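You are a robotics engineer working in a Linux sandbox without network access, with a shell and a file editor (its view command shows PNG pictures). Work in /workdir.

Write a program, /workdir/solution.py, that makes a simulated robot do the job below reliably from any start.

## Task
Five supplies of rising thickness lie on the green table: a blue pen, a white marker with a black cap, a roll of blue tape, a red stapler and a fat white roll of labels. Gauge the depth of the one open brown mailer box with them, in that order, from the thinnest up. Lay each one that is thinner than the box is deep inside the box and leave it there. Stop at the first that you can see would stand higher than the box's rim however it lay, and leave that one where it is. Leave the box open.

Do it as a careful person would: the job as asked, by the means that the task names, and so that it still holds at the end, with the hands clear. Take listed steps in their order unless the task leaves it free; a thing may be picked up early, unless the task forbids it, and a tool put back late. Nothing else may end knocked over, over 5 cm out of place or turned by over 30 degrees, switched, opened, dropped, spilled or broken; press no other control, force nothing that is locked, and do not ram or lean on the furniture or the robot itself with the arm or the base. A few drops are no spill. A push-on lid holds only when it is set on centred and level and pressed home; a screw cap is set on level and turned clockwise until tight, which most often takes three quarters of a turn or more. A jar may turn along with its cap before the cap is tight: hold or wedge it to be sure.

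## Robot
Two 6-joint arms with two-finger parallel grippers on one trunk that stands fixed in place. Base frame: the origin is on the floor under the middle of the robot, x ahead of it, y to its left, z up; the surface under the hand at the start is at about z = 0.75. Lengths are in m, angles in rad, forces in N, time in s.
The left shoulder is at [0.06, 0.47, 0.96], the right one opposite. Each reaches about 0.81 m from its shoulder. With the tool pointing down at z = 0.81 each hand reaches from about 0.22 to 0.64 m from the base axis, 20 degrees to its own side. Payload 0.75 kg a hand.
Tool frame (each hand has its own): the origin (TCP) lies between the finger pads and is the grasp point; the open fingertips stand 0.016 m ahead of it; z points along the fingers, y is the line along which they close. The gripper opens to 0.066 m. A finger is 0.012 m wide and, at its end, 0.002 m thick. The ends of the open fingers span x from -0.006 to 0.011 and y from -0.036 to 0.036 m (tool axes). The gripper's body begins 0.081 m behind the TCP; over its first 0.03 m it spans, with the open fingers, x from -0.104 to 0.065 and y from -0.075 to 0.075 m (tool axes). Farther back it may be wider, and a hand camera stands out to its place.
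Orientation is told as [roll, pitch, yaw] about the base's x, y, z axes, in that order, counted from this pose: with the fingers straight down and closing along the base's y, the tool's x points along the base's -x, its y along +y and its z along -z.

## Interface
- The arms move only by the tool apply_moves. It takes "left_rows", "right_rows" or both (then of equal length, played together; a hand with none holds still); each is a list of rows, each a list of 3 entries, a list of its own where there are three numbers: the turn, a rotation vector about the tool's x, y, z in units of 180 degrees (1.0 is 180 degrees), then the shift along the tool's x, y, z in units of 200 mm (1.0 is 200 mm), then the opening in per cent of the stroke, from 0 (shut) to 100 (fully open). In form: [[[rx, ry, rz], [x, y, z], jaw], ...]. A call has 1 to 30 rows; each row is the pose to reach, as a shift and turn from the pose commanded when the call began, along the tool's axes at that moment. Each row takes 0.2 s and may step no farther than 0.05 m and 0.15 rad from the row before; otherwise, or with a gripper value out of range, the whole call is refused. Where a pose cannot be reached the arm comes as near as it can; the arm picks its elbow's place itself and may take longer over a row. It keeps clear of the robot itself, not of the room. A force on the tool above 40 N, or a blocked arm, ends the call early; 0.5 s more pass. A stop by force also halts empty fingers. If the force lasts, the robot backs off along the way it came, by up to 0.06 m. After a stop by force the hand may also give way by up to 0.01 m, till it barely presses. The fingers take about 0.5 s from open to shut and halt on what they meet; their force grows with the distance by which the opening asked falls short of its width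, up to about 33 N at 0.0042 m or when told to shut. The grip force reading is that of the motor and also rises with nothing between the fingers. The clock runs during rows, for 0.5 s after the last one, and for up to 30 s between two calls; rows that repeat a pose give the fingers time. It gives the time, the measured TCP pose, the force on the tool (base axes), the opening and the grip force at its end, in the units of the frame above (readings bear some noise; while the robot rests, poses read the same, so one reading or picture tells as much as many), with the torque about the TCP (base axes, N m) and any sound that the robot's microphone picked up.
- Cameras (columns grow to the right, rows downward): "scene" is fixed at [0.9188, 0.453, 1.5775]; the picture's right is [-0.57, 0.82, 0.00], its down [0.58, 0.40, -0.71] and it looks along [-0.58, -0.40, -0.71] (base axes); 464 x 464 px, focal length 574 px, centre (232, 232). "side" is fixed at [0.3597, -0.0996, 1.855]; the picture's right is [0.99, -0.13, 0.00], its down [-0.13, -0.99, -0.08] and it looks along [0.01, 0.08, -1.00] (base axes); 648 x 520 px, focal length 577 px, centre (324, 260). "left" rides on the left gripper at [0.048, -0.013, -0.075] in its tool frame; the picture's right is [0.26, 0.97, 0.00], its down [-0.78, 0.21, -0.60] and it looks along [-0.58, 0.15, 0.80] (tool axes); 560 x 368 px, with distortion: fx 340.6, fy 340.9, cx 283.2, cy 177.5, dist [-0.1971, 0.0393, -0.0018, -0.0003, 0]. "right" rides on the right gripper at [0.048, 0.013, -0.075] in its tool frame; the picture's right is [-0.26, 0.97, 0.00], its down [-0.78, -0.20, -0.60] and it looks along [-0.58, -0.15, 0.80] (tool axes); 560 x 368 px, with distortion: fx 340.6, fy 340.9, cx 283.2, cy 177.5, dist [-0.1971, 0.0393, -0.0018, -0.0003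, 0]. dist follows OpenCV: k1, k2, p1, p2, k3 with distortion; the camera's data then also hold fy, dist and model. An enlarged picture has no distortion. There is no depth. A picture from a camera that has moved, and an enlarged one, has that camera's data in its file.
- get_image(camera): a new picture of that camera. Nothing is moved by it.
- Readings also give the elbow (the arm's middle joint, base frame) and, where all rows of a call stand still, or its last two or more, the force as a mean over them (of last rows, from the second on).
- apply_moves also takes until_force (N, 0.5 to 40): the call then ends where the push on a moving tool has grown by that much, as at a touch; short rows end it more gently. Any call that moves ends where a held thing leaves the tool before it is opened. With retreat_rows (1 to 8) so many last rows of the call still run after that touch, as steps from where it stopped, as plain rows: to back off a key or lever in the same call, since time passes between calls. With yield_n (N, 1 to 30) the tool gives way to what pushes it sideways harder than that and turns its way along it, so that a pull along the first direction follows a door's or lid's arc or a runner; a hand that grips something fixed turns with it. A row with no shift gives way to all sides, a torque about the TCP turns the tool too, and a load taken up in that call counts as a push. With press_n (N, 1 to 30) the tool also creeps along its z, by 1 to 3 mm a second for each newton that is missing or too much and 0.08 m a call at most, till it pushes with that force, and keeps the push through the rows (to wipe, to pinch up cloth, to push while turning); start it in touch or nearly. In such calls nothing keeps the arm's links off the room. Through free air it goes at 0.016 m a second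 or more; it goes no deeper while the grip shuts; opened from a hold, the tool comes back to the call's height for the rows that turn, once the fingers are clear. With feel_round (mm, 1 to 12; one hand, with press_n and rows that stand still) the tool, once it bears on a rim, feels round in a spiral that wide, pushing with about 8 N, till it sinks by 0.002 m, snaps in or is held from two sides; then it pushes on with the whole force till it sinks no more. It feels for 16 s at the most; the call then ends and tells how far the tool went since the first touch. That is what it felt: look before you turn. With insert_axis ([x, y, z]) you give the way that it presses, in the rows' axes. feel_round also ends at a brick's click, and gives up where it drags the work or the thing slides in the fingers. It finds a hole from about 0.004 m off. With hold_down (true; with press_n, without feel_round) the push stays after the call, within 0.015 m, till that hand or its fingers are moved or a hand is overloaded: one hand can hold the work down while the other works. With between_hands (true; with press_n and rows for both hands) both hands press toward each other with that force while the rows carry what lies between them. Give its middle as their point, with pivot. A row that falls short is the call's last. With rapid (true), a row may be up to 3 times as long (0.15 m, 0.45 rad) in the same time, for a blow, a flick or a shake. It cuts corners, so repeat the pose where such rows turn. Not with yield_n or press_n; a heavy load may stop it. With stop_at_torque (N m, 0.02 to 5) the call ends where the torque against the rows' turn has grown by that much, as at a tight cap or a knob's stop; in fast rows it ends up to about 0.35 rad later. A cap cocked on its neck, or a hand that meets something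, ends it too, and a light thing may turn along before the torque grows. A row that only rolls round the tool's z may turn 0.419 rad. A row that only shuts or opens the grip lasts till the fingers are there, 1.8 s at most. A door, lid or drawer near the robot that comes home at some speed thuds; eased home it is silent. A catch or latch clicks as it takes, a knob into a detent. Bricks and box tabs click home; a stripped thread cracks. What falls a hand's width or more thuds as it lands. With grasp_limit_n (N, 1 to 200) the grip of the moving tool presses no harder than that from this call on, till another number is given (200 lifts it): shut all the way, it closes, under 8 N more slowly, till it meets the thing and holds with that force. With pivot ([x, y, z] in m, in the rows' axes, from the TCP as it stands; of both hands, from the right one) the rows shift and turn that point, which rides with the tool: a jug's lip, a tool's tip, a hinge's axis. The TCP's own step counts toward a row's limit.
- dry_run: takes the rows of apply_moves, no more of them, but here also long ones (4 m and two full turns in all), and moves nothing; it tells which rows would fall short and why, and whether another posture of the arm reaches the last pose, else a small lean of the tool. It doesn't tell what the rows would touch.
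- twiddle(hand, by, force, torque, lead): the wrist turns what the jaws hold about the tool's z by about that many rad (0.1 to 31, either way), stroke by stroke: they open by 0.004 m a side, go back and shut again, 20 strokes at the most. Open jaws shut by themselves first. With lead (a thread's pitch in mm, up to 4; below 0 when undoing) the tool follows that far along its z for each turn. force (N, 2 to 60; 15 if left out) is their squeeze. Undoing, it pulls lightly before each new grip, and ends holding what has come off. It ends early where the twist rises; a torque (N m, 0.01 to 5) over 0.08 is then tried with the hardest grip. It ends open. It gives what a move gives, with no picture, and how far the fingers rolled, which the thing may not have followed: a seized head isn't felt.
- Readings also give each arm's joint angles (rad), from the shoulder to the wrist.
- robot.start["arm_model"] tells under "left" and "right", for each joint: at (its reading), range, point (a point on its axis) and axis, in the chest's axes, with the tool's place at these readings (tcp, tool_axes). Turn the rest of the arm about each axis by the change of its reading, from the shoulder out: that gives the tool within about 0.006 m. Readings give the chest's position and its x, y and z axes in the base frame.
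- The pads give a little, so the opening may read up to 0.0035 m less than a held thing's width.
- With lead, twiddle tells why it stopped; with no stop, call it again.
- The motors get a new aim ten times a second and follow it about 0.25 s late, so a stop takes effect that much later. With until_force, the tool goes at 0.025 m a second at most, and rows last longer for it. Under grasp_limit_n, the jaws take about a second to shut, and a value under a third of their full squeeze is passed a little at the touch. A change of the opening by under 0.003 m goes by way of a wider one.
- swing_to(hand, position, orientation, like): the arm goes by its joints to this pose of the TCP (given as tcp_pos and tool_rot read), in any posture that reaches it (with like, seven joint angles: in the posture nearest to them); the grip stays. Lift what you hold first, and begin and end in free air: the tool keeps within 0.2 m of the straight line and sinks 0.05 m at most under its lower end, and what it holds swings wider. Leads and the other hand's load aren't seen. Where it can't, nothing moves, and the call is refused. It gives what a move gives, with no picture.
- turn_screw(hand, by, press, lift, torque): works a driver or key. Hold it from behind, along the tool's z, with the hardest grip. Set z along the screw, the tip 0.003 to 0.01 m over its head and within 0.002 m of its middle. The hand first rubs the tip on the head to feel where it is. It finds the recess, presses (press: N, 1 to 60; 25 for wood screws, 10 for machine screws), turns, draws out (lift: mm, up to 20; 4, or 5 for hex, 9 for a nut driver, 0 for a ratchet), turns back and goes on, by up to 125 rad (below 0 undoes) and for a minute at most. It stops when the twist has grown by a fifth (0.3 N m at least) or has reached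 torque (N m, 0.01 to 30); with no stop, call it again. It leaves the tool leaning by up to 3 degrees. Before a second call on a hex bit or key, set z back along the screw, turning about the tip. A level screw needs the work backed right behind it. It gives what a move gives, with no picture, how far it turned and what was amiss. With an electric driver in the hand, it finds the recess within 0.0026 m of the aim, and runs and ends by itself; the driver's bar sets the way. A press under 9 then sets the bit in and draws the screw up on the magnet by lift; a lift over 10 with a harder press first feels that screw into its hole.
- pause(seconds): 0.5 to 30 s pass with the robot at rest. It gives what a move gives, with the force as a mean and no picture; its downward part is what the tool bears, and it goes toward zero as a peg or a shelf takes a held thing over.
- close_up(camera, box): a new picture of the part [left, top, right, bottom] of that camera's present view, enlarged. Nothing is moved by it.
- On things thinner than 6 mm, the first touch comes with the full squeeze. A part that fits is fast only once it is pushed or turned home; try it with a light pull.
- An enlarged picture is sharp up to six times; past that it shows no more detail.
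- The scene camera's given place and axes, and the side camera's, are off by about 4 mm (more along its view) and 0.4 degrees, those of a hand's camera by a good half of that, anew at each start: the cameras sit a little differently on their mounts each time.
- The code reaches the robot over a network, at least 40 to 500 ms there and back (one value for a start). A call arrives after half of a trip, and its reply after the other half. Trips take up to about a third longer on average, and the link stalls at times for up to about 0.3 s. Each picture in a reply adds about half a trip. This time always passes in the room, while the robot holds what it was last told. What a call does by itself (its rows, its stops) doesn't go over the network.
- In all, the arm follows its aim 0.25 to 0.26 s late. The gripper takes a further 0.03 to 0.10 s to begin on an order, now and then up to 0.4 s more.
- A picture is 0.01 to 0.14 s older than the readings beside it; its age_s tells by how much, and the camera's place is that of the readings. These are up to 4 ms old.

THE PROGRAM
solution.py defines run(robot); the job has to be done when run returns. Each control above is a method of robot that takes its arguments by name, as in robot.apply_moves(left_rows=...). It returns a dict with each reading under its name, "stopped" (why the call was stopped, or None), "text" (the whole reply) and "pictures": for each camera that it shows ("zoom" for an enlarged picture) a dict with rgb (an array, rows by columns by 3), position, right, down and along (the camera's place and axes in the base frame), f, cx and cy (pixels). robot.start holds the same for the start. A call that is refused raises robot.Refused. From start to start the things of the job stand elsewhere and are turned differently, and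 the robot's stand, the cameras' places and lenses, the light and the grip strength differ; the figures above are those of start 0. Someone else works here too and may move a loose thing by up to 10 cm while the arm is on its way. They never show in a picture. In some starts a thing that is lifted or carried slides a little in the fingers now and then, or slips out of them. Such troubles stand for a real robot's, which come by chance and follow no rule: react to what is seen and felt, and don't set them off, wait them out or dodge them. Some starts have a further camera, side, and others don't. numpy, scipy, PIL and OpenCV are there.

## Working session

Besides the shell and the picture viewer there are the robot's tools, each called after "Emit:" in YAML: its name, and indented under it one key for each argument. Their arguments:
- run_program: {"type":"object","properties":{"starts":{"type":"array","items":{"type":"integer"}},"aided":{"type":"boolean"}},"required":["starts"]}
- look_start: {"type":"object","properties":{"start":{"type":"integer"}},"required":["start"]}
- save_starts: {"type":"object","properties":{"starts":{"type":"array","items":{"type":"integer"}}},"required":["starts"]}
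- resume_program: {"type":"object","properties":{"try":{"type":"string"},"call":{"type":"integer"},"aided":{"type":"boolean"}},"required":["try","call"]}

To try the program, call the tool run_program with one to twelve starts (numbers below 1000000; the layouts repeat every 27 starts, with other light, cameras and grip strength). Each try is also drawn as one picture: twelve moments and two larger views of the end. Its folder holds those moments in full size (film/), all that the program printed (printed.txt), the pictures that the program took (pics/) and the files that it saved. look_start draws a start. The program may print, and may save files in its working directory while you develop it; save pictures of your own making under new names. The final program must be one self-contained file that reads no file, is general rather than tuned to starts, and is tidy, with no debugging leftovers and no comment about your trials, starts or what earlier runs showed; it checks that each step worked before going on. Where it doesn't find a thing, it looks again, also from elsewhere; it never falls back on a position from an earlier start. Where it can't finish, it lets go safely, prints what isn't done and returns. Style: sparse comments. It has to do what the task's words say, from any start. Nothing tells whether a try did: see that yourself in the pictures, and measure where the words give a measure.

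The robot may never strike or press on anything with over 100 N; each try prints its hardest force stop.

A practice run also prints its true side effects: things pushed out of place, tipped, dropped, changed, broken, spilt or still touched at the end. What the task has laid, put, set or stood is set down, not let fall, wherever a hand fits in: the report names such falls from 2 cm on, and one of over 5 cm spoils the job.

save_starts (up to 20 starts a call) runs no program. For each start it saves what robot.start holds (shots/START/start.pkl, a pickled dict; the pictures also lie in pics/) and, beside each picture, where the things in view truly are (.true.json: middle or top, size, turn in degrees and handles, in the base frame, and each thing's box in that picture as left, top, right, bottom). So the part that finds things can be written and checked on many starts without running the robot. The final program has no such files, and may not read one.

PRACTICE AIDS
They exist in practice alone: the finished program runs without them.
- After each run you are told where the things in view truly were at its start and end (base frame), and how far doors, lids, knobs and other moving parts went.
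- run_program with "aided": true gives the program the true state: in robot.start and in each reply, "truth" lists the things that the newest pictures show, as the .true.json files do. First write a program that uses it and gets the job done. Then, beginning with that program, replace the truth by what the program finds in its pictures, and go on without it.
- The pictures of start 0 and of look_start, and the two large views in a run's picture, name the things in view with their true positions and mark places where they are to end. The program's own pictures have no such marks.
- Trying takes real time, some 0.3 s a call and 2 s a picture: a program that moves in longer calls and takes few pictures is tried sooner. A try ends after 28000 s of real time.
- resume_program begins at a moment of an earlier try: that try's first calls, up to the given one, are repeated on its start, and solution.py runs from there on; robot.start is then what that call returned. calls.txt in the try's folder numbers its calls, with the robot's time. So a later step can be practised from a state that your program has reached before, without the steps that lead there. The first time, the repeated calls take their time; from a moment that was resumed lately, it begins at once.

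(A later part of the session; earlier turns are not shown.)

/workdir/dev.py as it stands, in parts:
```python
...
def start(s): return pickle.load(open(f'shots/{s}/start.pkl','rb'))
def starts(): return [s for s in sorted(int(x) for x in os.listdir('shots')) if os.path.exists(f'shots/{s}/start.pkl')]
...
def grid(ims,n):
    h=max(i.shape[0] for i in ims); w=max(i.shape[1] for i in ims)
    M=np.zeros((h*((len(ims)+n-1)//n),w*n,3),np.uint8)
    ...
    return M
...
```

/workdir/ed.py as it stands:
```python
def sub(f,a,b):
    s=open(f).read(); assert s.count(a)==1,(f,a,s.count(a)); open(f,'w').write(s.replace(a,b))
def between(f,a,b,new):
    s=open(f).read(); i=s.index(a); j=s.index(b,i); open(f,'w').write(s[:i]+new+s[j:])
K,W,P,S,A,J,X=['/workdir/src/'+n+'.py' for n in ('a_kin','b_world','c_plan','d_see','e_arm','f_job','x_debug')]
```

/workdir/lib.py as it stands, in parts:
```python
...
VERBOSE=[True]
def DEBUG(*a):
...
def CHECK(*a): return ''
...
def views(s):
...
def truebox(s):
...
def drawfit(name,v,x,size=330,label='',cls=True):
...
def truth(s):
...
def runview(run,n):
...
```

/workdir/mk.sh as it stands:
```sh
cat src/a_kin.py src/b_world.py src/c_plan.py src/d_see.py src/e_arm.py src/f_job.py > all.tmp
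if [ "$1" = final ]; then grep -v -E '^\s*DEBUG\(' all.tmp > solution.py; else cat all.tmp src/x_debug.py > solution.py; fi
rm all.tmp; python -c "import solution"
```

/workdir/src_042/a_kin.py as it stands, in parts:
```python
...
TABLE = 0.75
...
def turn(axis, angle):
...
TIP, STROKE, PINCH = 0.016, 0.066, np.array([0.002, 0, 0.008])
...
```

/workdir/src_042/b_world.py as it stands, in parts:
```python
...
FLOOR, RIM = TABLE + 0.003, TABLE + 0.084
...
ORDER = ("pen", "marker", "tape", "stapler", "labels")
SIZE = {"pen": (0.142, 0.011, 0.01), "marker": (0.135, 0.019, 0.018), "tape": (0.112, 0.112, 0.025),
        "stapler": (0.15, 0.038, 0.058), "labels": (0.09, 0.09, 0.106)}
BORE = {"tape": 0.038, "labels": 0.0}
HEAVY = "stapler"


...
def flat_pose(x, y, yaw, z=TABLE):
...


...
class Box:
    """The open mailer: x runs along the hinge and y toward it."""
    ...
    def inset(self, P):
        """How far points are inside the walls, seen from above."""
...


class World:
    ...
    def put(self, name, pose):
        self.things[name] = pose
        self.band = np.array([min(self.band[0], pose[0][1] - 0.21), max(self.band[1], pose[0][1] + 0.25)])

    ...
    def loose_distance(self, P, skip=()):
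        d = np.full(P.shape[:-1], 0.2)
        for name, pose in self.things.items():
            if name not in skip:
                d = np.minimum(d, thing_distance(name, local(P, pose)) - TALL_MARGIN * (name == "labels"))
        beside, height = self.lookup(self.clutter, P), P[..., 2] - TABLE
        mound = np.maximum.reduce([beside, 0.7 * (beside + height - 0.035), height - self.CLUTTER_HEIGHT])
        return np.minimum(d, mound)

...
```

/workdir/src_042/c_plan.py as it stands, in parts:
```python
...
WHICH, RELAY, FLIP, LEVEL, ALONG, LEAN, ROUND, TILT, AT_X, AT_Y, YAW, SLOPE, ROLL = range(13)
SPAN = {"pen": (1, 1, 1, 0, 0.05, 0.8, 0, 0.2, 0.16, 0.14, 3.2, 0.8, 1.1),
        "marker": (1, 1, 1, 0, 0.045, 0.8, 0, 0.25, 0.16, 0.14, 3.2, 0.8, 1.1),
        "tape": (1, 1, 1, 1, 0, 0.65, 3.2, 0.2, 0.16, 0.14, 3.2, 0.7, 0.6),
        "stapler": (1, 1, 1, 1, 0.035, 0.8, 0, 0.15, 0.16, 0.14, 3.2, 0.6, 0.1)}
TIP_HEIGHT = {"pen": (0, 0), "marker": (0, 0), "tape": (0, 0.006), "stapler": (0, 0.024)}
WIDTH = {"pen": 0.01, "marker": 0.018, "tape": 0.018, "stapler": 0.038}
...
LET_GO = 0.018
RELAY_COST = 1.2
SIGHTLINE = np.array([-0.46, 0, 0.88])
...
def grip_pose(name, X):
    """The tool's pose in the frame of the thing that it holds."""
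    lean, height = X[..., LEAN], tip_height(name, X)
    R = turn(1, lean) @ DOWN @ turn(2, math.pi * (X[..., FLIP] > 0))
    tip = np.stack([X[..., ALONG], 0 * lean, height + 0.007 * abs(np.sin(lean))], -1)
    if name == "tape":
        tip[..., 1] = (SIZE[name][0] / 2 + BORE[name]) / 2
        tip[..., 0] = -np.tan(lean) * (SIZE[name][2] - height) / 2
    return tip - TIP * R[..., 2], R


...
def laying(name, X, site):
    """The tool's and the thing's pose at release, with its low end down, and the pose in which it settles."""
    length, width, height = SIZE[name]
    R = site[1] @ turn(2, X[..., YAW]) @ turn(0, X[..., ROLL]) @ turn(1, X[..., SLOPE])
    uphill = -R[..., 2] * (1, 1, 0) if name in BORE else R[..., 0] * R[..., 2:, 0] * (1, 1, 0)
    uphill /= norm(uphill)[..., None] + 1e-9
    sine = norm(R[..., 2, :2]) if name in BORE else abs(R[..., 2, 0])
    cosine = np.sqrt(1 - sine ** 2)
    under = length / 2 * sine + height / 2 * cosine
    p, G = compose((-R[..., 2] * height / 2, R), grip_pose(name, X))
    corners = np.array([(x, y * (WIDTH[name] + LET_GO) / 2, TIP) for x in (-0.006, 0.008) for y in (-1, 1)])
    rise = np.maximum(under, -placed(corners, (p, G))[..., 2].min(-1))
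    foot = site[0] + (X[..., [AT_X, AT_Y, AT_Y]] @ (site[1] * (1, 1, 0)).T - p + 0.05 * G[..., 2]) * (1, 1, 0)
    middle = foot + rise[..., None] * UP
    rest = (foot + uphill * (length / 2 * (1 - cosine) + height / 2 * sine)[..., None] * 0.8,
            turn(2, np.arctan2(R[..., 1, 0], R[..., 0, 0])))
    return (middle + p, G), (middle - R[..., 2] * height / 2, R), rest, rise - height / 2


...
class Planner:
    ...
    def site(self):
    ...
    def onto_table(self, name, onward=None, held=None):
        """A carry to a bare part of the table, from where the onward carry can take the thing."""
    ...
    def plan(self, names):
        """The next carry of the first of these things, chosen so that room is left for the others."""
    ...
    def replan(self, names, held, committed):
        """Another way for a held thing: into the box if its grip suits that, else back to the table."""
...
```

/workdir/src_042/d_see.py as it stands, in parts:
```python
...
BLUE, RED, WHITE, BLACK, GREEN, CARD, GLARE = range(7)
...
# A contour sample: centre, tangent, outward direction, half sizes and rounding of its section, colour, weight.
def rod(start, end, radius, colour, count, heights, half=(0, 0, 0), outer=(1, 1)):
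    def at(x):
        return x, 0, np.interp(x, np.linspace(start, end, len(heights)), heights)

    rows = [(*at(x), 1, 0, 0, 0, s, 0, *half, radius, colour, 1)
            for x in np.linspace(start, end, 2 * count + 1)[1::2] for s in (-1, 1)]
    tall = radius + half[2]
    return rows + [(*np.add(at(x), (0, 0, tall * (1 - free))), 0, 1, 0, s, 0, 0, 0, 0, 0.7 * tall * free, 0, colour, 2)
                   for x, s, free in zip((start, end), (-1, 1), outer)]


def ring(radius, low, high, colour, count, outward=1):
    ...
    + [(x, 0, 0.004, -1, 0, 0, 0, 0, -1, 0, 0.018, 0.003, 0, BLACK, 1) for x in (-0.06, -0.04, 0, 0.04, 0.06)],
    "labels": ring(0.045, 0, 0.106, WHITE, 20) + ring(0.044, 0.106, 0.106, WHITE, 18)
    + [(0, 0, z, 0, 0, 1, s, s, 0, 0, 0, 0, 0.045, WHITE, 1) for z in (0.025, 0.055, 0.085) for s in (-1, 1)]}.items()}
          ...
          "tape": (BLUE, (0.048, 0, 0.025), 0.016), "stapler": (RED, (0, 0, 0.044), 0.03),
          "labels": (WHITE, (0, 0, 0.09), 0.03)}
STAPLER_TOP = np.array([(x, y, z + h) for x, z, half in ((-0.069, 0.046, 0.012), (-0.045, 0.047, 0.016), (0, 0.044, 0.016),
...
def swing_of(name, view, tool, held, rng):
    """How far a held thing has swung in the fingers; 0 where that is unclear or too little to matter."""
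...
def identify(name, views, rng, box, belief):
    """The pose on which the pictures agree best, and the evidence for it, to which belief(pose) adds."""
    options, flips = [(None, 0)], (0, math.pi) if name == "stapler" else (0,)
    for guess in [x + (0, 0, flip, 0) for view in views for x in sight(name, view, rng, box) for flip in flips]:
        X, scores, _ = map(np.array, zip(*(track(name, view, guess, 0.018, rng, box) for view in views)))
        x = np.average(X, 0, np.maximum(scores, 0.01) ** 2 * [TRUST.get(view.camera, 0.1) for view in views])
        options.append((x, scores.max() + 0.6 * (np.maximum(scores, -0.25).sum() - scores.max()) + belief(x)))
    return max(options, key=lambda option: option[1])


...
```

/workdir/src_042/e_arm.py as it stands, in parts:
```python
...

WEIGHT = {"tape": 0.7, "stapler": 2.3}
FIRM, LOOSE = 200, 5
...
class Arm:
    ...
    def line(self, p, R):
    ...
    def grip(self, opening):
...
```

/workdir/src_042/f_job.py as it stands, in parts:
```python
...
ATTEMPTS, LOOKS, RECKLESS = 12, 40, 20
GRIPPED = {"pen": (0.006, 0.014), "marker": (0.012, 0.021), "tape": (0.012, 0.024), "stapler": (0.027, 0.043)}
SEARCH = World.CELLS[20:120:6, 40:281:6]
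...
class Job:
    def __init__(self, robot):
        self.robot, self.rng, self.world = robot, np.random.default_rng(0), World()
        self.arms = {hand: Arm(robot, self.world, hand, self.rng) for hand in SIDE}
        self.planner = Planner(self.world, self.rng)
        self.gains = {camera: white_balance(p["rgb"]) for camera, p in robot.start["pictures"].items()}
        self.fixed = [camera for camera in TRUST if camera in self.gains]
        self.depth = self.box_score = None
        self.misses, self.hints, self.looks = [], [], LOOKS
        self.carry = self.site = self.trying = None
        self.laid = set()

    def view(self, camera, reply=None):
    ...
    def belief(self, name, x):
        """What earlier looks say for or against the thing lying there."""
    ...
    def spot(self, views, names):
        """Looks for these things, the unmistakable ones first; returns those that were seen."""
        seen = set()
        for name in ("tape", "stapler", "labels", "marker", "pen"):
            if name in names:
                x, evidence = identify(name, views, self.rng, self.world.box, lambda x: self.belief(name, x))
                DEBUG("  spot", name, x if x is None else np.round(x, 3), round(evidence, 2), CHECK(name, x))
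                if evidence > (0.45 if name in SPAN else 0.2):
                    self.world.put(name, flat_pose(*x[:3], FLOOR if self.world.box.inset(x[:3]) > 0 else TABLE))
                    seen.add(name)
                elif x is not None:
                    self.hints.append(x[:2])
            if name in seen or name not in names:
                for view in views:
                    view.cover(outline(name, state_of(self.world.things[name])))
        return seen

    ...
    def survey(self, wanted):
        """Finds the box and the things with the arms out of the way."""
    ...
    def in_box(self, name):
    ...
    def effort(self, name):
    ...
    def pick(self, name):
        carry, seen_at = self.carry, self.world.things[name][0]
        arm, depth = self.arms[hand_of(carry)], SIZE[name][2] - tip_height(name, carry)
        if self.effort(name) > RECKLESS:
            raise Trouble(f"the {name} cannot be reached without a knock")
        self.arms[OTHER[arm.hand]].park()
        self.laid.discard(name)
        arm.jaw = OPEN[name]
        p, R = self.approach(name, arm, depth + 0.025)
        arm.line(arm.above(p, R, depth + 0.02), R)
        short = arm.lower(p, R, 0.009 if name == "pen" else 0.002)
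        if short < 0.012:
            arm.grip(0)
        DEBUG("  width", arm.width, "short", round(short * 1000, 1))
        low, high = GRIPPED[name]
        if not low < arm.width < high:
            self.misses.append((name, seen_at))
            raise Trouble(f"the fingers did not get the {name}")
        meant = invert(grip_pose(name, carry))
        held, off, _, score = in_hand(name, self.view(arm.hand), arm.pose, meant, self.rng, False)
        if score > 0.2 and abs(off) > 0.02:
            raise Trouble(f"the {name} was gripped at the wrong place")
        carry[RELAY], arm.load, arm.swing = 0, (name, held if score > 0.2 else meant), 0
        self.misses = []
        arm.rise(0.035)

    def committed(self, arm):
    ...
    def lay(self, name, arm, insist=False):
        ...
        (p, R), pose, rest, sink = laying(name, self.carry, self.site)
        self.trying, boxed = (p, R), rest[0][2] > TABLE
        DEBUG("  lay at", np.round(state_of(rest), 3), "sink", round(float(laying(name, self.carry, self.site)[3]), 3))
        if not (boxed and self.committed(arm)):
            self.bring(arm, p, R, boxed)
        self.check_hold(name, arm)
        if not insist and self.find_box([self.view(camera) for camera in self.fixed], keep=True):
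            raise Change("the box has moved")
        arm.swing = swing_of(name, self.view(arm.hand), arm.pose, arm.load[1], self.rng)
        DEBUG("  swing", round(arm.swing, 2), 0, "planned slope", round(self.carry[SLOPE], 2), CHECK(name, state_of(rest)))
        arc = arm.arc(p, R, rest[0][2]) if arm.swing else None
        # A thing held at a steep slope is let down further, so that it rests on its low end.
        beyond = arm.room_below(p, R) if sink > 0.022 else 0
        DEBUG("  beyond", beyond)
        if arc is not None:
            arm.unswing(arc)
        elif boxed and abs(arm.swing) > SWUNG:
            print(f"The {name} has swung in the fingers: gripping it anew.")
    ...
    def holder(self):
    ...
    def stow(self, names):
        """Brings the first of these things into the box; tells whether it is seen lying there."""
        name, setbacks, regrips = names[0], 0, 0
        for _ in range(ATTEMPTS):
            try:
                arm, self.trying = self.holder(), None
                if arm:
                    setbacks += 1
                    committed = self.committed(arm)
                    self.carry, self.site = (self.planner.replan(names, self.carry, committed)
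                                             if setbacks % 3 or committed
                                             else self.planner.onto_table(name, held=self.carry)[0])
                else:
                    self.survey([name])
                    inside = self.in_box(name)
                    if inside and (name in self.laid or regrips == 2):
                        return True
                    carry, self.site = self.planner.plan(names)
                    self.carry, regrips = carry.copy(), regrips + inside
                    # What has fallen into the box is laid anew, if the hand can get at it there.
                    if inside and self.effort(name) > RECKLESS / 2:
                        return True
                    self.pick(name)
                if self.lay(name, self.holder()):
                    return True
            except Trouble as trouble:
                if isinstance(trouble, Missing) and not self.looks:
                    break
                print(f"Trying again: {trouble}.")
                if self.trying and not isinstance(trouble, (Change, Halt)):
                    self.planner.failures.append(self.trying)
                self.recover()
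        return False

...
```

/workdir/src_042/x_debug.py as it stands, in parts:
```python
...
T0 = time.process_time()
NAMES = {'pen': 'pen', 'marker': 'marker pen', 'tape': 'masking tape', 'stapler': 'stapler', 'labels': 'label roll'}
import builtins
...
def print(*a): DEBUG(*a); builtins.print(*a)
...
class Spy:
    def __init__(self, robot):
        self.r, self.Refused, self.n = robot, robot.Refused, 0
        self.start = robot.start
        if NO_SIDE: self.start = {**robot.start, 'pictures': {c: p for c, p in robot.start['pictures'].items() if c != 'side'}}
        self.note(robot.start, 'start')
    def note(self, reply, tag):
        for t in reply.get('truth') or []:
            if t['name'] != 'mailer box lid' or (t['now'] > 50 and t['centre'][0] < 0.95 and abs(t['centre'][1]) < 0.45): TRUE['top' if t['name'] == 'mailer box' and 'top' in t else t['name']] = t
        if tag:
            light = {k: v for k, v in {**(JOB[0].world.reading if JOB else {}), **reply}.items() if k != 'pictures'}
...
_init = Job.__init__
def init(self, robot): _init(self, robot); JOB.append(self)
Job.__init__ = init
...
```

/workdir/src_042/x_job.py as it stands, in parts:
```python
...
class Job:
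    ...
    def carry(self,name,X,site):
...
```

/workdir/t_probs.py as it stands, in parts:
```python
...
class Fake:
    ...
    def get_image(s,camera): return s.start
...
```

View /workdir/v/c2.png

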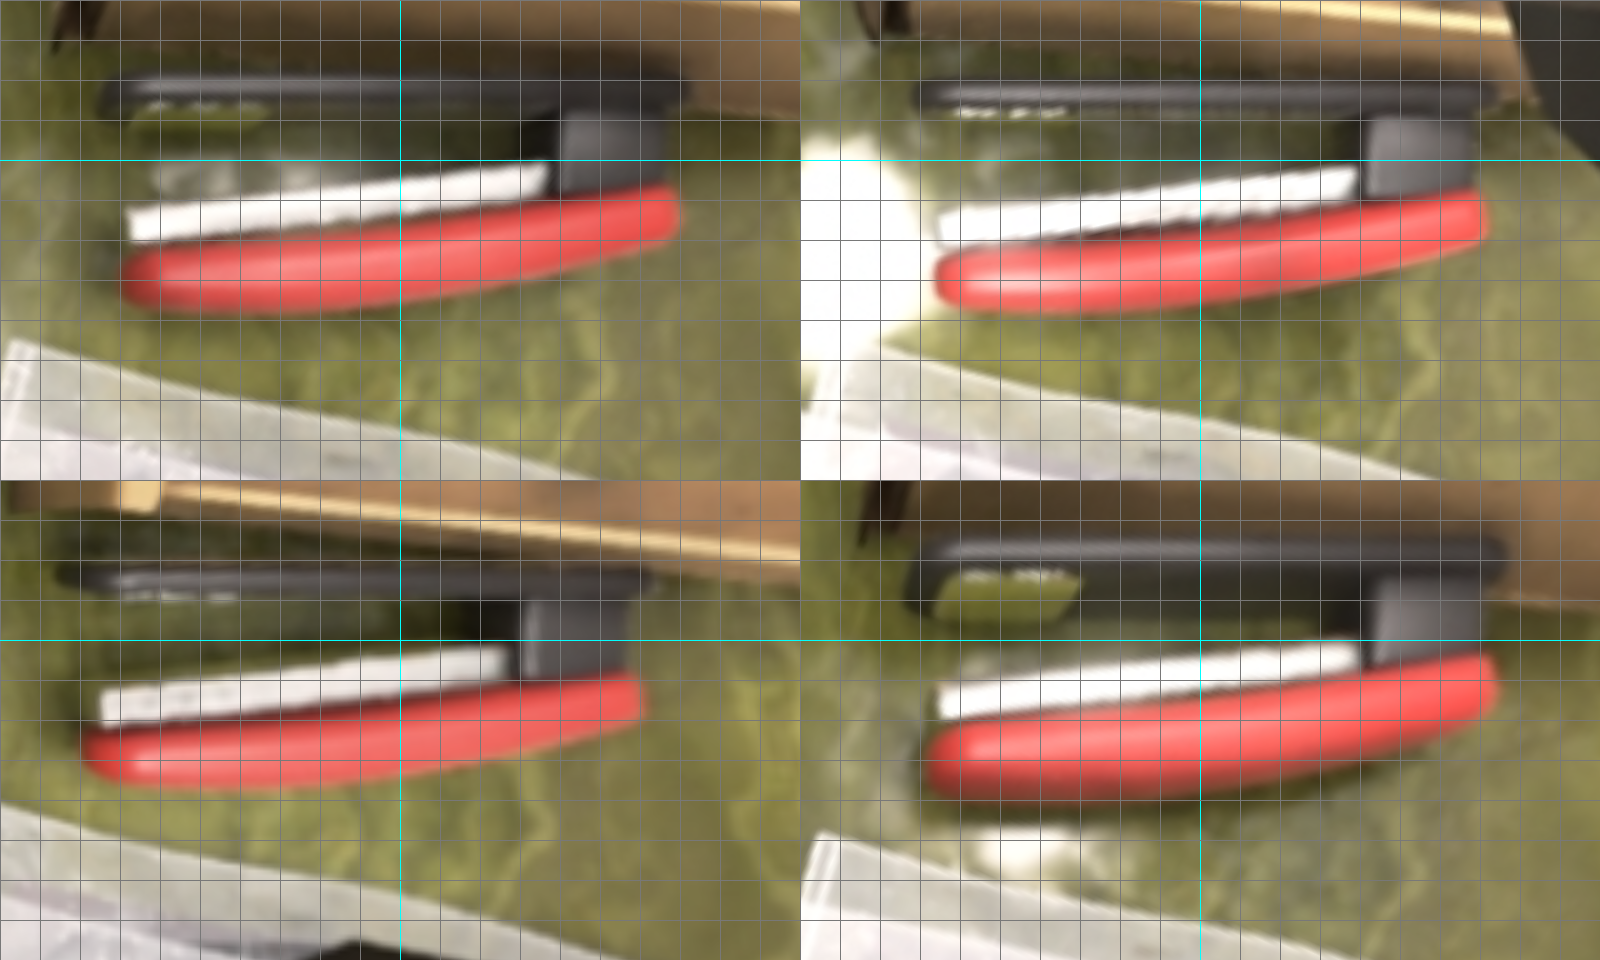

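```bash
cd /workdir && grep -n "WIDTH\|LET_GO\|HEAVY" src/[a-f]_*.py *.py | grep -v "^solution" | cut -c1-170; cat t_id.py
```

```text
src/b_world.py:14:HEAVY = "stapler"
src/c_plan.py:12:WIDTH = {"pen": 0.01, "marker": 0.018, "tape": 0.018, "stapler": 0.038}
src/c_plan.py:14:LET_GO = 0.018
src/c_plan.py:56:    corners = np.array([(x, y * (WIDTH[name] + LET_GO) / 2, TIP) for x in (-0.006, 0.008) for y in (-1, 1)])
src/c_plan.py:84:            + worry(gap(tool_spheres("left", WIDTH[second] + LET_GO), second_tool), 0.022))
src/c_plan.py:131:        burden = worry(0.6 - norm((p - HAND * R[..., 2] - shoulders)[:, :2]), 0.08) * (name == HEAVY)
src/c_plan.py:140:        return (self.posture_cost(name, X, tool, WIDTH[name] + LET_GO, site[0][2])
src/e_arm.py:141:        return self.load is not None and self.load[0] == HEAVY and overhang(q) > 0.565
src/e_arm.py:217:        room = Space(self.world, self.hand, self.width + LET_GO).clearances(q)[:, :2].min(1)
src/f_job.py:234:        leeway = 0.035 if not boxed else 0.022 if on_others else 0.05 if name == HEAVY else 0.015
src/f_job.py:243:        arm.grip(WIDTH[name] + LET_GO)
p1.py:160:        arm.grip(WIDTH[name] + LET_GO)
t_hard.py:6:    C,r=arm_spheres(h,q[None],tool_spheres(h,WIDTH[n]+LET_GO)); Q=local(C[0],W.box.pose); Q[:,0]=abs(Q[:,0])
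t_plan.py:15:        C,r=arm_spheres(h,q[None],tool_spheres(h,WIDTH[n]+LET_GO)); Q=local(C[0],W.box.pose); Q[:,0]=abs(Q[:,0])
t_plan.py:20:        sp=Space(W,h,WIDTH[n],(n,invert(grip_pose(n,X))))
t_probs.py:21:        p,R=pick_pose(name,X,W.things[name]); arm.load=(name,invert(grip_pose(name,X))); arm.jaw=0; arm.width=WIDTH[name]
t_rise.py:10:    a.jaw=a.width=WIDTH[name]+LET_GO; a.aim=forward(hand,a.q+a.lead(a.q[None],0)[0]); p0,R0=forward(hand,a.q)
t_rise2.py:17:        a.jaw=a.width=WIDTH[name]+LET_GO; p0=forward(hand,a.q)[0]; Z=[]
t_routes.py:8:    sp=Space(W,d['hand'],WIDTH[d['name']],d['load']); q0,q=d['q0'],np.clip(d['q1'],Q_LOW,Q_HIGH)
t_routes.py:9:    if d['name']==HEAVY and overhang(q)>.565: sp.limits[:,1]=Q_LOW[1],max(q[1],q0[1])
from lib import *
VERBOSE[0]=False
rng=np.random.default_rng(0); E=[]
cams=sys.argv[1].split(',')
for s in starts():
    V=views(s); b=truebox(s); t=truth(s).get('stapler')
    if not t: continue
    t0=time.time(); x,ev=identify('stapler',[V[c] for c in cams],rng,b,lambda x:0)
    if x is None or ev<.45: print(s,'unseen',round(ev,2)); continue
    e=[*(x[:2]-t['centre'][:2])*1000,math.degrees(wrap(x[2]-math.radians(t['yaw']))),time.time()-t0]; E.append(e)
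    if abs(e[2])>10 or norm(np.array(e[:2]))>15: print(s,np.round(e,1),round(ev,2))
E=np.array(E); print(len(E),E.mean(0),E[abs(E[:,2])<90].std(0))
```

```bash
cd /workdir && cat > p43.py <<'E'
from ed import *
sub(W,'''SIZE = {"pen": (0.142, 0.011, 0.01), "marker": (0.135, 0.019, 0.018), "tape": (0.112, 0.112, 0.025),
        "stapler": (0.15, 0.038, 0.058), "labels": (0.09, 0.09, 0.106)}
BORE = {"tape": 0.038, "labels": 0.0}
HEAVY = "stapler"
''','''# A stapler that has fallen on its side counts as a thing of its own, with its lever toward +y.
TIPPED = "tipped stapler"
SIZE = {"pen": (0.142, 0.011, 0.01), "marker": (0.135, 0.019, 0.018), "tape": (0.112, 0.112, 0.025),
        "stapler": (0.15, 0.038, 0.058), "labels": (0.09, 0.09, 0.106), TIPPED: (0.15, 0.056, 0.038)}
BORE = {"tape": 0.038, "labels": 0.0}
HEAVY = "stapler", TIPPED
''')
sub(W,'''            if name not in skip:
''','''            if name not in skip and not (name == "stapler" and TIPPED in self.things):
''')
between(P,'''        "stapler": (1, 1, 1, 1, 0.035''','RELAY_COST','''        "stapler": (1, 1, 1, 1, 0.035, 0.8, 0, 0.15, 0.16, 0.14, 3.2, 0.6, 0.1),
        TIPPED: (1, 1, 1, 0, 0, 0.7, 0, 0.1, 0, 0, 3.2, 0, 0)}
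TIP_HEIGHT = {"pen": (0, 0), "marker": (0, 0), "tape": (0, 0.006), "stapler": (0, 0.024), TIPPED: (0.012, 0.012)}
OPEN = {"pen": 0.046, "marker": 0.054, "tape": 0.054, "stapler": STROKE, TIPPED: 0.043}
LET_GO = {"pen": 0.028, "marker": 0.036, "tape": 0.036, "stapler": 0.056, TIPPED: 0.062}
RIGHTING = 1.05
''')
sub(P,'''    tip = np.stack([X[..., ALONG], 0 * lean, height''','''    tip = np.stack([X[..., ALONG], 0 * lean + 0.012 * (name == TIPPED), height''')
sub(P,'''    R = site[1] @ turn(2, X[..., YAW]) @ turn(0, X[..., ROLL]) @ turn(1, X[..., SLOPE])
''','''    R = site[1] @ turn(2, X[..., YAW]) @ turn(0, X[..., ROLL] + RIGHTING * (name == TIPPED)) @ turn(1, X[..., SLOPE])
''')
sub(P,'''    under = length / 2 * sine + height / 2 * cosine
''','''    under = abs(R[..., 2, :]) @ SIZE[name] / 2 if name == TIPPED else length / 2 * sine + height / 2 * cosine
''')
sub(P,'y * (WIDTH[name] + LET_GO) / 2','y * LET_GO[name] / 2')
sub(P,'WIDTH[second] + LET_GO','LET_GO[second]')
sub(P,'WIDTH[name] + LET_GO','LET_GO[name]')
sub(P,'(name == HEAVY)','(name in HEAVY)')
sub(A,'self.load[0] == HEAVY','self.load[0] in HEAVY')
sub(A,'self.width + LET_GO','LET_GO[self.load[0]]')
sub(A,'"stapler": 2.3}','"stapler": 2.3, TIPPED: 2.3}')
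sub(J,'name == HEAVY','name in HEAVY')
sub(J,'''        arm.grip(WIDTH[name] + LET_GO)
''','''        arm.grip(LET_GO[name])
        if name == TIPPED:
            # The lower finger has pressed the base down, and is drawn out level from under the lever.
            del self.world.things[name]
            self.world.things["stapler"] = rest
            arm.line(arm.pose[0] + 0.055 * pose[1][:, 2] * (1, 1, 0), R)
            return False
''')
sub(J,'''"stapler": (0.027, 0.043)}''','''"stapler": (0.027, 0.043),
           TIPPED: (0.018, 0.035)}''')
sub(S,'''def rod(start, end, radius, colour, count, heights, half=(0, 0, 0), outer=(1, 1)):
    def at(x):
        return x, 0, np''','''def rod(start, end, radius, colour, count, heights, half=(0, 0, 0), outer=(1, 1), aside=0):
    def at(x):
        return x, aside, np''')
sub(S,'''    "labels": ring(0.045, 0''','''    TIPPED: rod(-0.07, 0.07, 0.007, RED, 8, [0.019], (0, 0.001, 0.009), aside=0.018)
    + rod(-0.03, 0.03, 0.004, WHITE, 2, [0.026], aside=0.002)[:-2]
    + rod(-0.024, 0.024, 0.004, BLACK, 3, [0.019], (0, 0, 0.015), aside=-0.023)[:-2],
    "labels": ring(0.045, 0''')
sub(S,'''"labels": (WHITE, (0, 0, 0.09), 0.03)}''','''"labels": (WHITE, (0, 0, 0.09), 0.03), TIPPED: (RED, (0, 0.018, 0.028), 0.016)}''')
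sub(J,'''        self.laid = set()
''','''        self.lifted, self.laid = set(), set()
''')
between(J,'''            if name in names:
                x, evidence''','''                elif x is not None:''','''            if name in names:
                forms = HEAVY if name in HEAVY and name in self.lifted else (name,)
                x, evidence, form = max(((*identify(form, views, self.rng, self.world.box, self.belief), form)
                                         for form in forms), key=lambda found: found[1])
                DEBUG("  spot", form, x if x is None else np.round(x, 3), round(evidence, 2), CHECK(name, x))
                if evidence > (0.45 if name in SPAN else 0.2):
                    self.world.put(form, flat_pose(*x[:3], FLOOR if self.world.box.inset(x[:3]) > 0 else TABLE))
                    seen.add(name)
''')
sub(S,'+ belief(x)))','+ belief(name, x)))')
sub(S,'to which belief(pose) adds','to which the belief adds')
sub(W,'''        self.things[name] = pose
''','''        if name in HEAVY:
            self.things.pop(TIPPED, None)
            self.things["stapler"] = pose
        self.things[name] = pose
''')
sub(J,'''            del self.world.things[name]
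            self.world.things["stapler"] = rest
''','''            self.world.put("stapler", rest)
''')
sub(J,'''        self.misses = []
        arm.rise''','''        self.misses = []
        self.lifted.add(name)
        arm.rise''')
sub(J,'''        arm.swing = swing_of(name, self.view(arm.hand), arm.pose, arm.load[1], self.rng)
''','''        arm.swing = name != TIPPED and swing_of(name, self.view(arm.hand), arm.pose, arm.load[1], self.rng)
''')
between(J,'''                    self.carry, self.site = (self.planner.replan''','''            except Trouble as trouble:''','''                    if arm.load[0] == name and (setbacks % 3 or committed):
                        self.carry, self.site = self.planner.replan(names, self.carry, committed)
                    else:
                        self.carry, self.site = self.planner.onto_table(arm.load[0], held=self.carry)[0]
                else:
                    self.survey([name])
                    inside, form = self.in_box(name), TIPPED if TIPPED in self.world.things else name
                    if inside and (form in self.laid or regrips == 2):
                        return True
                    carry, self.site = self.planner.plan(names) if form == name else self.planner.onto_table(form)[0]
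                    self.carry, regrips = carry.copy(), regrips + inside
                    # What has fallen into the box is laid anew, if the hand can get at it there.
                    if inside and self.effort(form) > RECKLESS / 2:
                        return True
                    self.pick(form)
                arm = self.holder()
                if self.lay(arm.load[0], arm):
                    return True
''')
sub(X,"'labels': 'label roll'}","'labels': 'label roll', TIPPED: 'stapler'}")
E
python p43.py && sed -i 's/lambda x:0/lambda n,x:0/' t_id.py && sh mk.sh && cat > t_tip.py <<'E'
from lib import *
VERBOSE[0]=False
rng=np.random.default_rng(0); ims=[]
for run,groups in (('042_start162',[(213,),(214,),(213,214),(218,),(228,),(230,),(254,),(278,),(289,)]),('039_start151',[(136,),(137,),(136,137)])):
  for ns in groups:
    VD=[runview('runs/'+run,n) for n in ns]; V=[v for v,_ in VD]; d=VD[0][1]; b=Box(*d['box'])
    out=[]
    for nm in HEAVY:
        x,ev=identify(nm,V,rng,b,lambda n,x:0); out.append((x,ev))
    print(run,ns,[(None if x is None else np.round(x,3),round(e,2)) for x,e in out])
    if len(ns)==1 and out[1][0] is not None: ims+=drawfit(TIPPED,V[0],out[1][0],300,str(ns))
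cv2.imwrite('v/c2.png',grid(ims,6))
E
python t_tip.py
```

```text
042_start162 (213,) [(None, 0), (array([ 0.568, -0.207,  3.463,  0.75 ]), np.float64(0.27))]
042_start162 (214,) [(array([ 0.574, -0.243,  0.448,  0.75 ]), np.float64(0.29)), (array([ 0.566, -0.211,  3.488,  0.75 ]), np.float64(0.62))]
042_start162 (213, 214) [(array([ 0.574, -0.243,  0.449,  0.75 ]), np.float64(0.21)), (array([ 0.566, -0.21 ,  3.484,  0.75 ]), np.float64(0.76))]
042_start162 (218,) [(None, 0), (array([ 0.572, -0.199,  3.46 ,  0.751]), np.float64(0.45))]
042_start162 (228,) [(None, 0), (array([ 0.57 , -0.202,  3.443,  0.747]), np.float64(0.49))]
042_start162 (230,) [(None, 0), (array([ 0.574, -0.197,  3.477,  0.747]), np.float64(0.55))]
042_start162 (254,) [(None, 0), (array([ 0.567, -0.203,  3.463,  0.746]), np.float64(0.63))]
042_start162 (278,) [(None, 0), (array([ 0.569, -0.2  ,  3.462,  0.75 ]), np.float64(0.54))]
042_start162 (289,) [(None, 0), (array([ 0.573, -0.194,  3.483,  0.747]), np.float64(0.56))]
039_start151 (136,) [(None, 0), (array([ 0.579, -0.011,  3.384,  0.75 ]), np.float64(0.46))]
039_start151 (137,) [(None, 0), (None, 0)]
039_start151 (136, 137) [(None, 0), (array([ 0.579, -0.01 ,  3.381,  0.75 ]), np.float64(0.48))]
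```

View /workdir/v/c2.png

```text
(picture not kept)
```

```bash
cd /workdir && python - <<'E'
from ed import *
between(S,'def rod(','    rows = [(*at(x), 1','''def rod(start, end, radius, colour, count, heights, half=(0, 0, 0), outer=(1, 1), aside=(0,)):
    def at(x):
        return x, *(np.interp(x, np.linspace(start, end, len(bow)), bow) for bow in (aside, heights))

''')
between(S,'    TIPPED: rod(','    "labels": ring(0.045, 0','''    TIPPED: rod(-0.069, 0.069, 0.007, RED, 8, [0.019], (0, 0.0005, 0.008), aside=(0.014, 0.018, 0.019, 0.018, 0.014))
    + rod(-0.03, 0.03, 0.0045, WHITE, 2, [0.026], aside=[0.004])[:-2]
    + rod(-0.024, 0.024, 0.004, BLACK, 3, [0.019], (0, 0, 0.015), aside=[-0.022])[:-2],
''')
E
python t_tip.py && cat > t_tip2.py <<'E'
from lib import *
VERBOSE[0]=False
rng=np.random.default_rng(0)
for cams in (['side','scene'],['scene']):
  E=[]
  for s in list(starts())[:30]:
    V=views(s); b=truebox(s)
    if not truth(s).get('stapler') or any(c not in V for c in cams): continue
    E.append([identify(nm,[V[c] for c in cams],rng,b,lambda n,x:0)[1] for nm in HEAVY])
  print(cams,np.round(E,2).T)
E
python t_tip2.py
```

```text
042_start162 (213,) [(None, 0), (array([ 0.566, -0.21 ,  3.454,  0.75 ]), np.float64(0.28))]
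042_start162 (214,) [(array([ 0.574, -0.243,  0.448,  0.75 ]), np.float64(0.29)), (array([ 0.567, -0.211,  3.491,  0.75 ]), np.float64(0.73))]
042_start162 (213, 214) [(array([ 0.574, -0.243,  0.449,  0.75 ]), np.float64(0.21)), (array([ 0.567, -0.211,  3.484,  0.75 ]), np.float64(0.9))]
042_start162 (218,) [(None, 0), (array([ 0.569, -0.2  ,  3.471,  0.752]), np.float64(0.54))]
042_start162 (228,) [(None, 0), (array([ 0.568, -0.202,  3.484,  0.756]), np.float64(0.52))]
042_start162 (230,) [(None, 0), (array([ 0.566, -0.2  ,  3.473,  0.756]), np.float64(0.62))]
042_start162 (254,) [(None, 0), (array([ 0.566, -0.203,  3.487,  0.749]), np.float64(0.66))]
042_start162 (278,) [(None, 0), (array([ 0.568, -0.201,  3.48 ,  0.755]), np.float64(0.63))]
042_start162 (289,) [(None, 0), (array([ 0.571, -0.197,  3.482,  0.753]), np.float64(0.76))]
039_start151 (136,) [(None, 0), (array([ 0.578, -0.01 ,  3.381,  0.75 ]), np.float64(0.53))]
039_start151 (137,) [(None, 0), (None, 0)]
039_start151 (136, 137) [(None, 0), (array([ 0.578, -0.01 ,  3.382,  0.75 ]), np.float64(0.55))]
['side', 'scene'] [[0.79 0.69 0.84 0.83 1.11 1.   1.07 0.84 1.19 0.94 1.17 1.19 0.97 0.8  0.68 0.62 0.71 1.12 1.2  0.98 1.01 1.07 0.6  0.97 1.08 0.9  1.03 0.87 0.77 0.84]
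 [0.42 0.44 0.23 0.45 0.   0.   0.34 0.   0.43 0.19 0.35 0.46 0.58 0.1  0.31 0.   0.   0.56 0.   0.16 0.   0.   0.   0.09 0.   0.   0.   0.   0.16 0.  ]]
['scene'] [[0.77 0.53 0.39 0.6  0.69 0.53 0.71 0.63 0.83 0.63 0.9  0.8  0.84 0.3  0.4  0.56 0.59 0.72 0.76 0.76 0.68 0.63 0.4  0.74 0.73 0.   0.63 0.29 0.54 0.59]
 [0.4  0.43 0.28 0.48 0.   0.   0.37 0.   0.5  0.3  0.46 0.55 0.51 0.2  0.33 0.   0.   0.6  0.   0.17 0.   0.   0.   0.24 0.   0.   0.   0.   0.21 0.  ]]
```

```bash
cd /workdir && python - <<'E'
from ed import *
sub(J,'''        self.lifted, self.laid = set(), set()
''','''        self.laid = set()
''')
sub(J,'''        self.lifted.add(name)
''','')
between(J,'''                forms = HEAVY if''','''                DEBUG("  spot"''','''                found = [(*identify(form, views, self.rng, self.world.box, self.belief), form)
                         for form in (HEAVY if name in HEAVY else [name])]
                x, evidence, form = max(found, key=lambda option: option[1] - 0.1 * (option[2] == TIPPED))
''')
sub(X,'JOB.append(self)','JOB.append(self); self.laid |= set(PRELAID)')
open(X,'a').write('PRELAID = ["pen", "marker", "tape"]\n')
E
sh mk.sh; sed -n 205,216p runs/042_start162/calls.txt | cut -c1-140
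```

```text
205 418.7 s apply_moves
206 420.1 s apply_moves
207 420.2 s get_image
208 422.1 s apply_moves
209 429.5 s apply_moves
210 430.3 s swing_to
211 431.7 s apply_moves
212 435.5 s apply_moves
213 435.6 s get_image
214 435.7 s get_image
215 442.6 s apply_moves
216 442.7 s get_image
```

Emit:
resume_program:
  try: "042_start162"
  call: 212
  aided: true

```text
start 162: the program ran to its end; ended at 436 s after 0 calls; force stops 0; side effects: stapler tipped; picture: runs/043_start162/film.png
truly, at the start (base frame, m): pen middle [0.272, 0.148, 0.755], turned -168.0 degrees; mailer box top [0.64, -0.015, 0.753], turned 6.0 degrees; marker pen middle [0.267, -0.092, 0.759], turned -151.0 degrees; masking tape middle [0.37, 0.331, 0.762], turned 164.0 degrees; stapler middle [0.278, -0.338, 0.766], turned -23.0 degrees; dust flap middle [0.455, 0.141, 0.981], turned to 0.0 degrees (shut 0.0, open 60.0); mailer box lid middle [0.617, 0.191, 0.97], turned to 112.2 degrees (shut 0.0, open 112.0); front flap middle [0.61, 0.259, 1.148], turned to 90.0 degrees (shut 0.0, open 90.0); stapler arm middle [0.279, -0.339, 0.791], turned to -0.0 degrees (shut 0.0, open 9.0); label roll middle [0.243, -0.45, 0.803], turned -90.0 degrees
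truly, at the end (base frame, m): pen middle [0.624, 0.019, 0.759], turned 42.0 degrees; mailer box top [0.64, -0.014, 0.753], turned 6.0 degrees; marker pen middle [0.668, -0.085, 0.761], turned 49.0 degrees; masking tape middle [0.533, 0.031, 0.765], turned 104.0 degrees; stapler middle [0.567, -0.195, 0.769], turned 12.0 degrees; label roll middle [0.243, -0.45, 0.803], turned -90.0 degrees; dust flap middle [0.455, 0.144, 0.981], turned to 0.4 degrees (shut 0.0, open 60.0)
truly, parts that move: dust flap turns from 0 (shut) to 60 (open) degrees: 0 at the start, 0 to 0.4 on the way, 0.4 at the end; mailer box lid turns from 0 (shut) to 112 (open) degrees: 112.2 at the start, 112.2 to 112.8 on the way, 112.8 at the end; front flap turns from 0 (shut) to 90 (open) degrees: 90 at the start, 0 to 90.1 on the way, 90.1 at the end; stapler arm turns from 0 (shut) to 9 (open) degrees: -0 at the start, -0 to -0 on the way, -0 at the end; dust flap turns from 0 (shut) to 60 (open) degrees: 0 at the start, 0 to 0.3 on the way, 0.3 at the end; dust flap turns from 0 (shut) to 60 (open) degrees: 0 at the start, 0 to 0 on the way, 0 at the end; front flap turns from 0 (shut) to 90 (open) degrees: 0 at the start, 0 to 0 on the way, 0 at the end; front flap turns from 0 (shut) to 90 (open) degrees: 90 at the start, 90 to 90 on the way, 90 at the end
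Not done: zero-dimensional arrays cannot be concatenated.
```

```bash
cd /workdir && tail -22 runs/043_start162/log.txt | cut -c1-170; python - <<'E'
import pickle
d=pickle.load(open('/workdir/runs/043_start162/r000_start.pkl','rb')); print(list(d['pictures']), list(d)[:30])
E
```

```text
Traceback (most recent call last):
  File "solution.py", line 1838, in run
    left_out = job.work()
  File "solution.py", line 1812, in work
    self.find_box([self.view(camera, self.robot.start) for camera in self.gains])
    ~~~~~~~~~~~~~^^^^^^^^^^^^^^^^^^^^^^^^^^^^^^^^^^^^^^^^^^^^^^^^^^^^^^^^^^^^^^^^
  File "solution.py", line 1539, in find_box
    fit = locate_box(views, self.rng, old)
  File "solution.py", line 1223, in locate_box
    X = guess_box(fixed, rng)
  File "solution.py", line 1214, in guess_box
    X = distinct(X, np.concatenate(list(map(scorer(3.5, 3, slice(0, None, 3)), np.array_split(X, 30)))), 0.025, 80)
                    ~~~~~~~~~~~~~~^^^^^^^^^^^^^^^^^^^^^^^^^^^^^^^^^^^^^^^^^^^^^^^^^^^^^^^^^^^^^^^^^^^^^
ValueError: zero-dimensional arrays cannot be concatenated

Not done: zero-dimensional arrays cannot be concatenated.
[] ['stopped', 'text', 't', 'left_tcp_pos', 'left_tool_rot', 'left_contact_force', 'left_torque', 'left_gripper_width', 'left_gripper_force', 'left_joint angles', 'left_elbow', 'right_tcp_pos', 'right_tool_rot', 'right_contact_force', 'right_torque', 'right_gripper_width', 'right_gripper_force', 'right_joint angles', 'right_elbow', "right joints allow a turn about the tool's z of", 'chest position', 'chest axes', 'truth', 'arm_model', 'pictures', 'all']
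```

```bash
cd /workdir && python - <<'E'
from ed import *
sub(X,'''        self.start = robot.start
''','''        self.start = robot.start
        if len(robot.start['pictures']) < 3:
            pics = {}
            for c in ('side', 'scene', 'left', 'right'):
                with suppress(Exception): pics.update(robot.get_image(camera=c)['pictures'])
            self.start = {**robot.start, 'pictures': pics}
''')
E
sh mk.sh
```

```text
(no output)
```

Emit:
resume_program:
  try: "042_start162"
  call: 212
  aided: true

```text
start 162: the program ran to its end; ended at 652 s after 124 calls; force stops 0; side effects: none; picture: runs/044_start162/film.png
truly, at the start (base frame, m): pen middle [0.272, 0.148, 0.755], turned -168.0 degrees; mailer box top [0.64, -0.015, 0.753], turned 6.0 degrees; marker pen middle [0.267, -0.092, 0.759], turned -151.0 degrees; masking tape middle [0.37, 0.331, 0.762], turned 164.0 degrees; stapler middle [0.278, -0.338, 0.766], turned -23.0 degrees; dust flap middle [0.455, 0.141, 0.981], turned to 0.0 degrees (shut 0.0, open 60.0); mailer box lid middle [0.617, 0.191, 0.97], turned to 112.2 degrees (shut 0.0, open 112.0); front flap middle [0.61, 0.259, 1.148], turned to 90.0 degrees (shut 0.0, open 90.0); stapler arm middle [0.279, -0.339, 0.791], turned to -0.0 degrees (shut 0.0, open 9.0); label roll middle [0.243, -0.45, 0.803], turned -90.0 degrees
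truly, at the end (base frame, m): pen middle [0.624, 0.02, 0.759], turned 42.0 degrees; mailer box top [0.64, -0.013, 0.753], turned 6.0 degrees; marker pen middle [0.668, -0.084, 0.761], turned 49.0 degrees; masking tape middle [0.533, 0.031, 0.765], turned 104.0 degrees; stapler middle [0.621, -0.047, 0.769], turned -134.0 degrees; label roll middle [0.243, -0.45, 0.803], turned -90.0 degrees; dust flap middle [0.454, 0.146, 0.98], turned to 0.5 degrees (shut 0.0, open 60.0)
truly, parts that move: dust flap turns from 0 (shut) to 60 (open) degrees: 0 at the start, 0 to 0.5 on the way, 0.5 at the end; mailer box lid turns from 0 (shut) to 112 (open) degrees: 112.2 at the start, 112.2 to 113.3 on the way, 113.3 at the end; front flap turns from 0 (shut) to 90 (open) degrees: 90 at the start, 0 to 90.1 on the way, 0 at the end; stapler arm turns from 0 (shut) to 9 (open) degrees: -0 at the start, -0 to 2.4 on the way, -0 at the end; dust flap turns from 0 (shut) to 60 (open) degrees: 0.5 at the start, 0.5 to 0.5 on the way, 0.5 at the end; dust flap turns from 0 (shut) to 60 (open) degrees: 0.5 at the start, 0.5 to 0.5 on the way, 0.5 at the end; front flap turns from 0 (shut) to 90 (open) degrees: 90.1 at the start, 90.1 to 90.1 on the way, 90.1 at the end; front flap turns from 0 (shut) to 90 (open) degrees: 0 at the start, 0 to 0 on the way, 0 at the end
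The box is 79 mm deep: it takes the pen, marker, tape, stapler.
Trying again: the tipped stapler slipped out of the fingers.
Trying again: the tipped stapler slipped out of the fingers.
Done.
```

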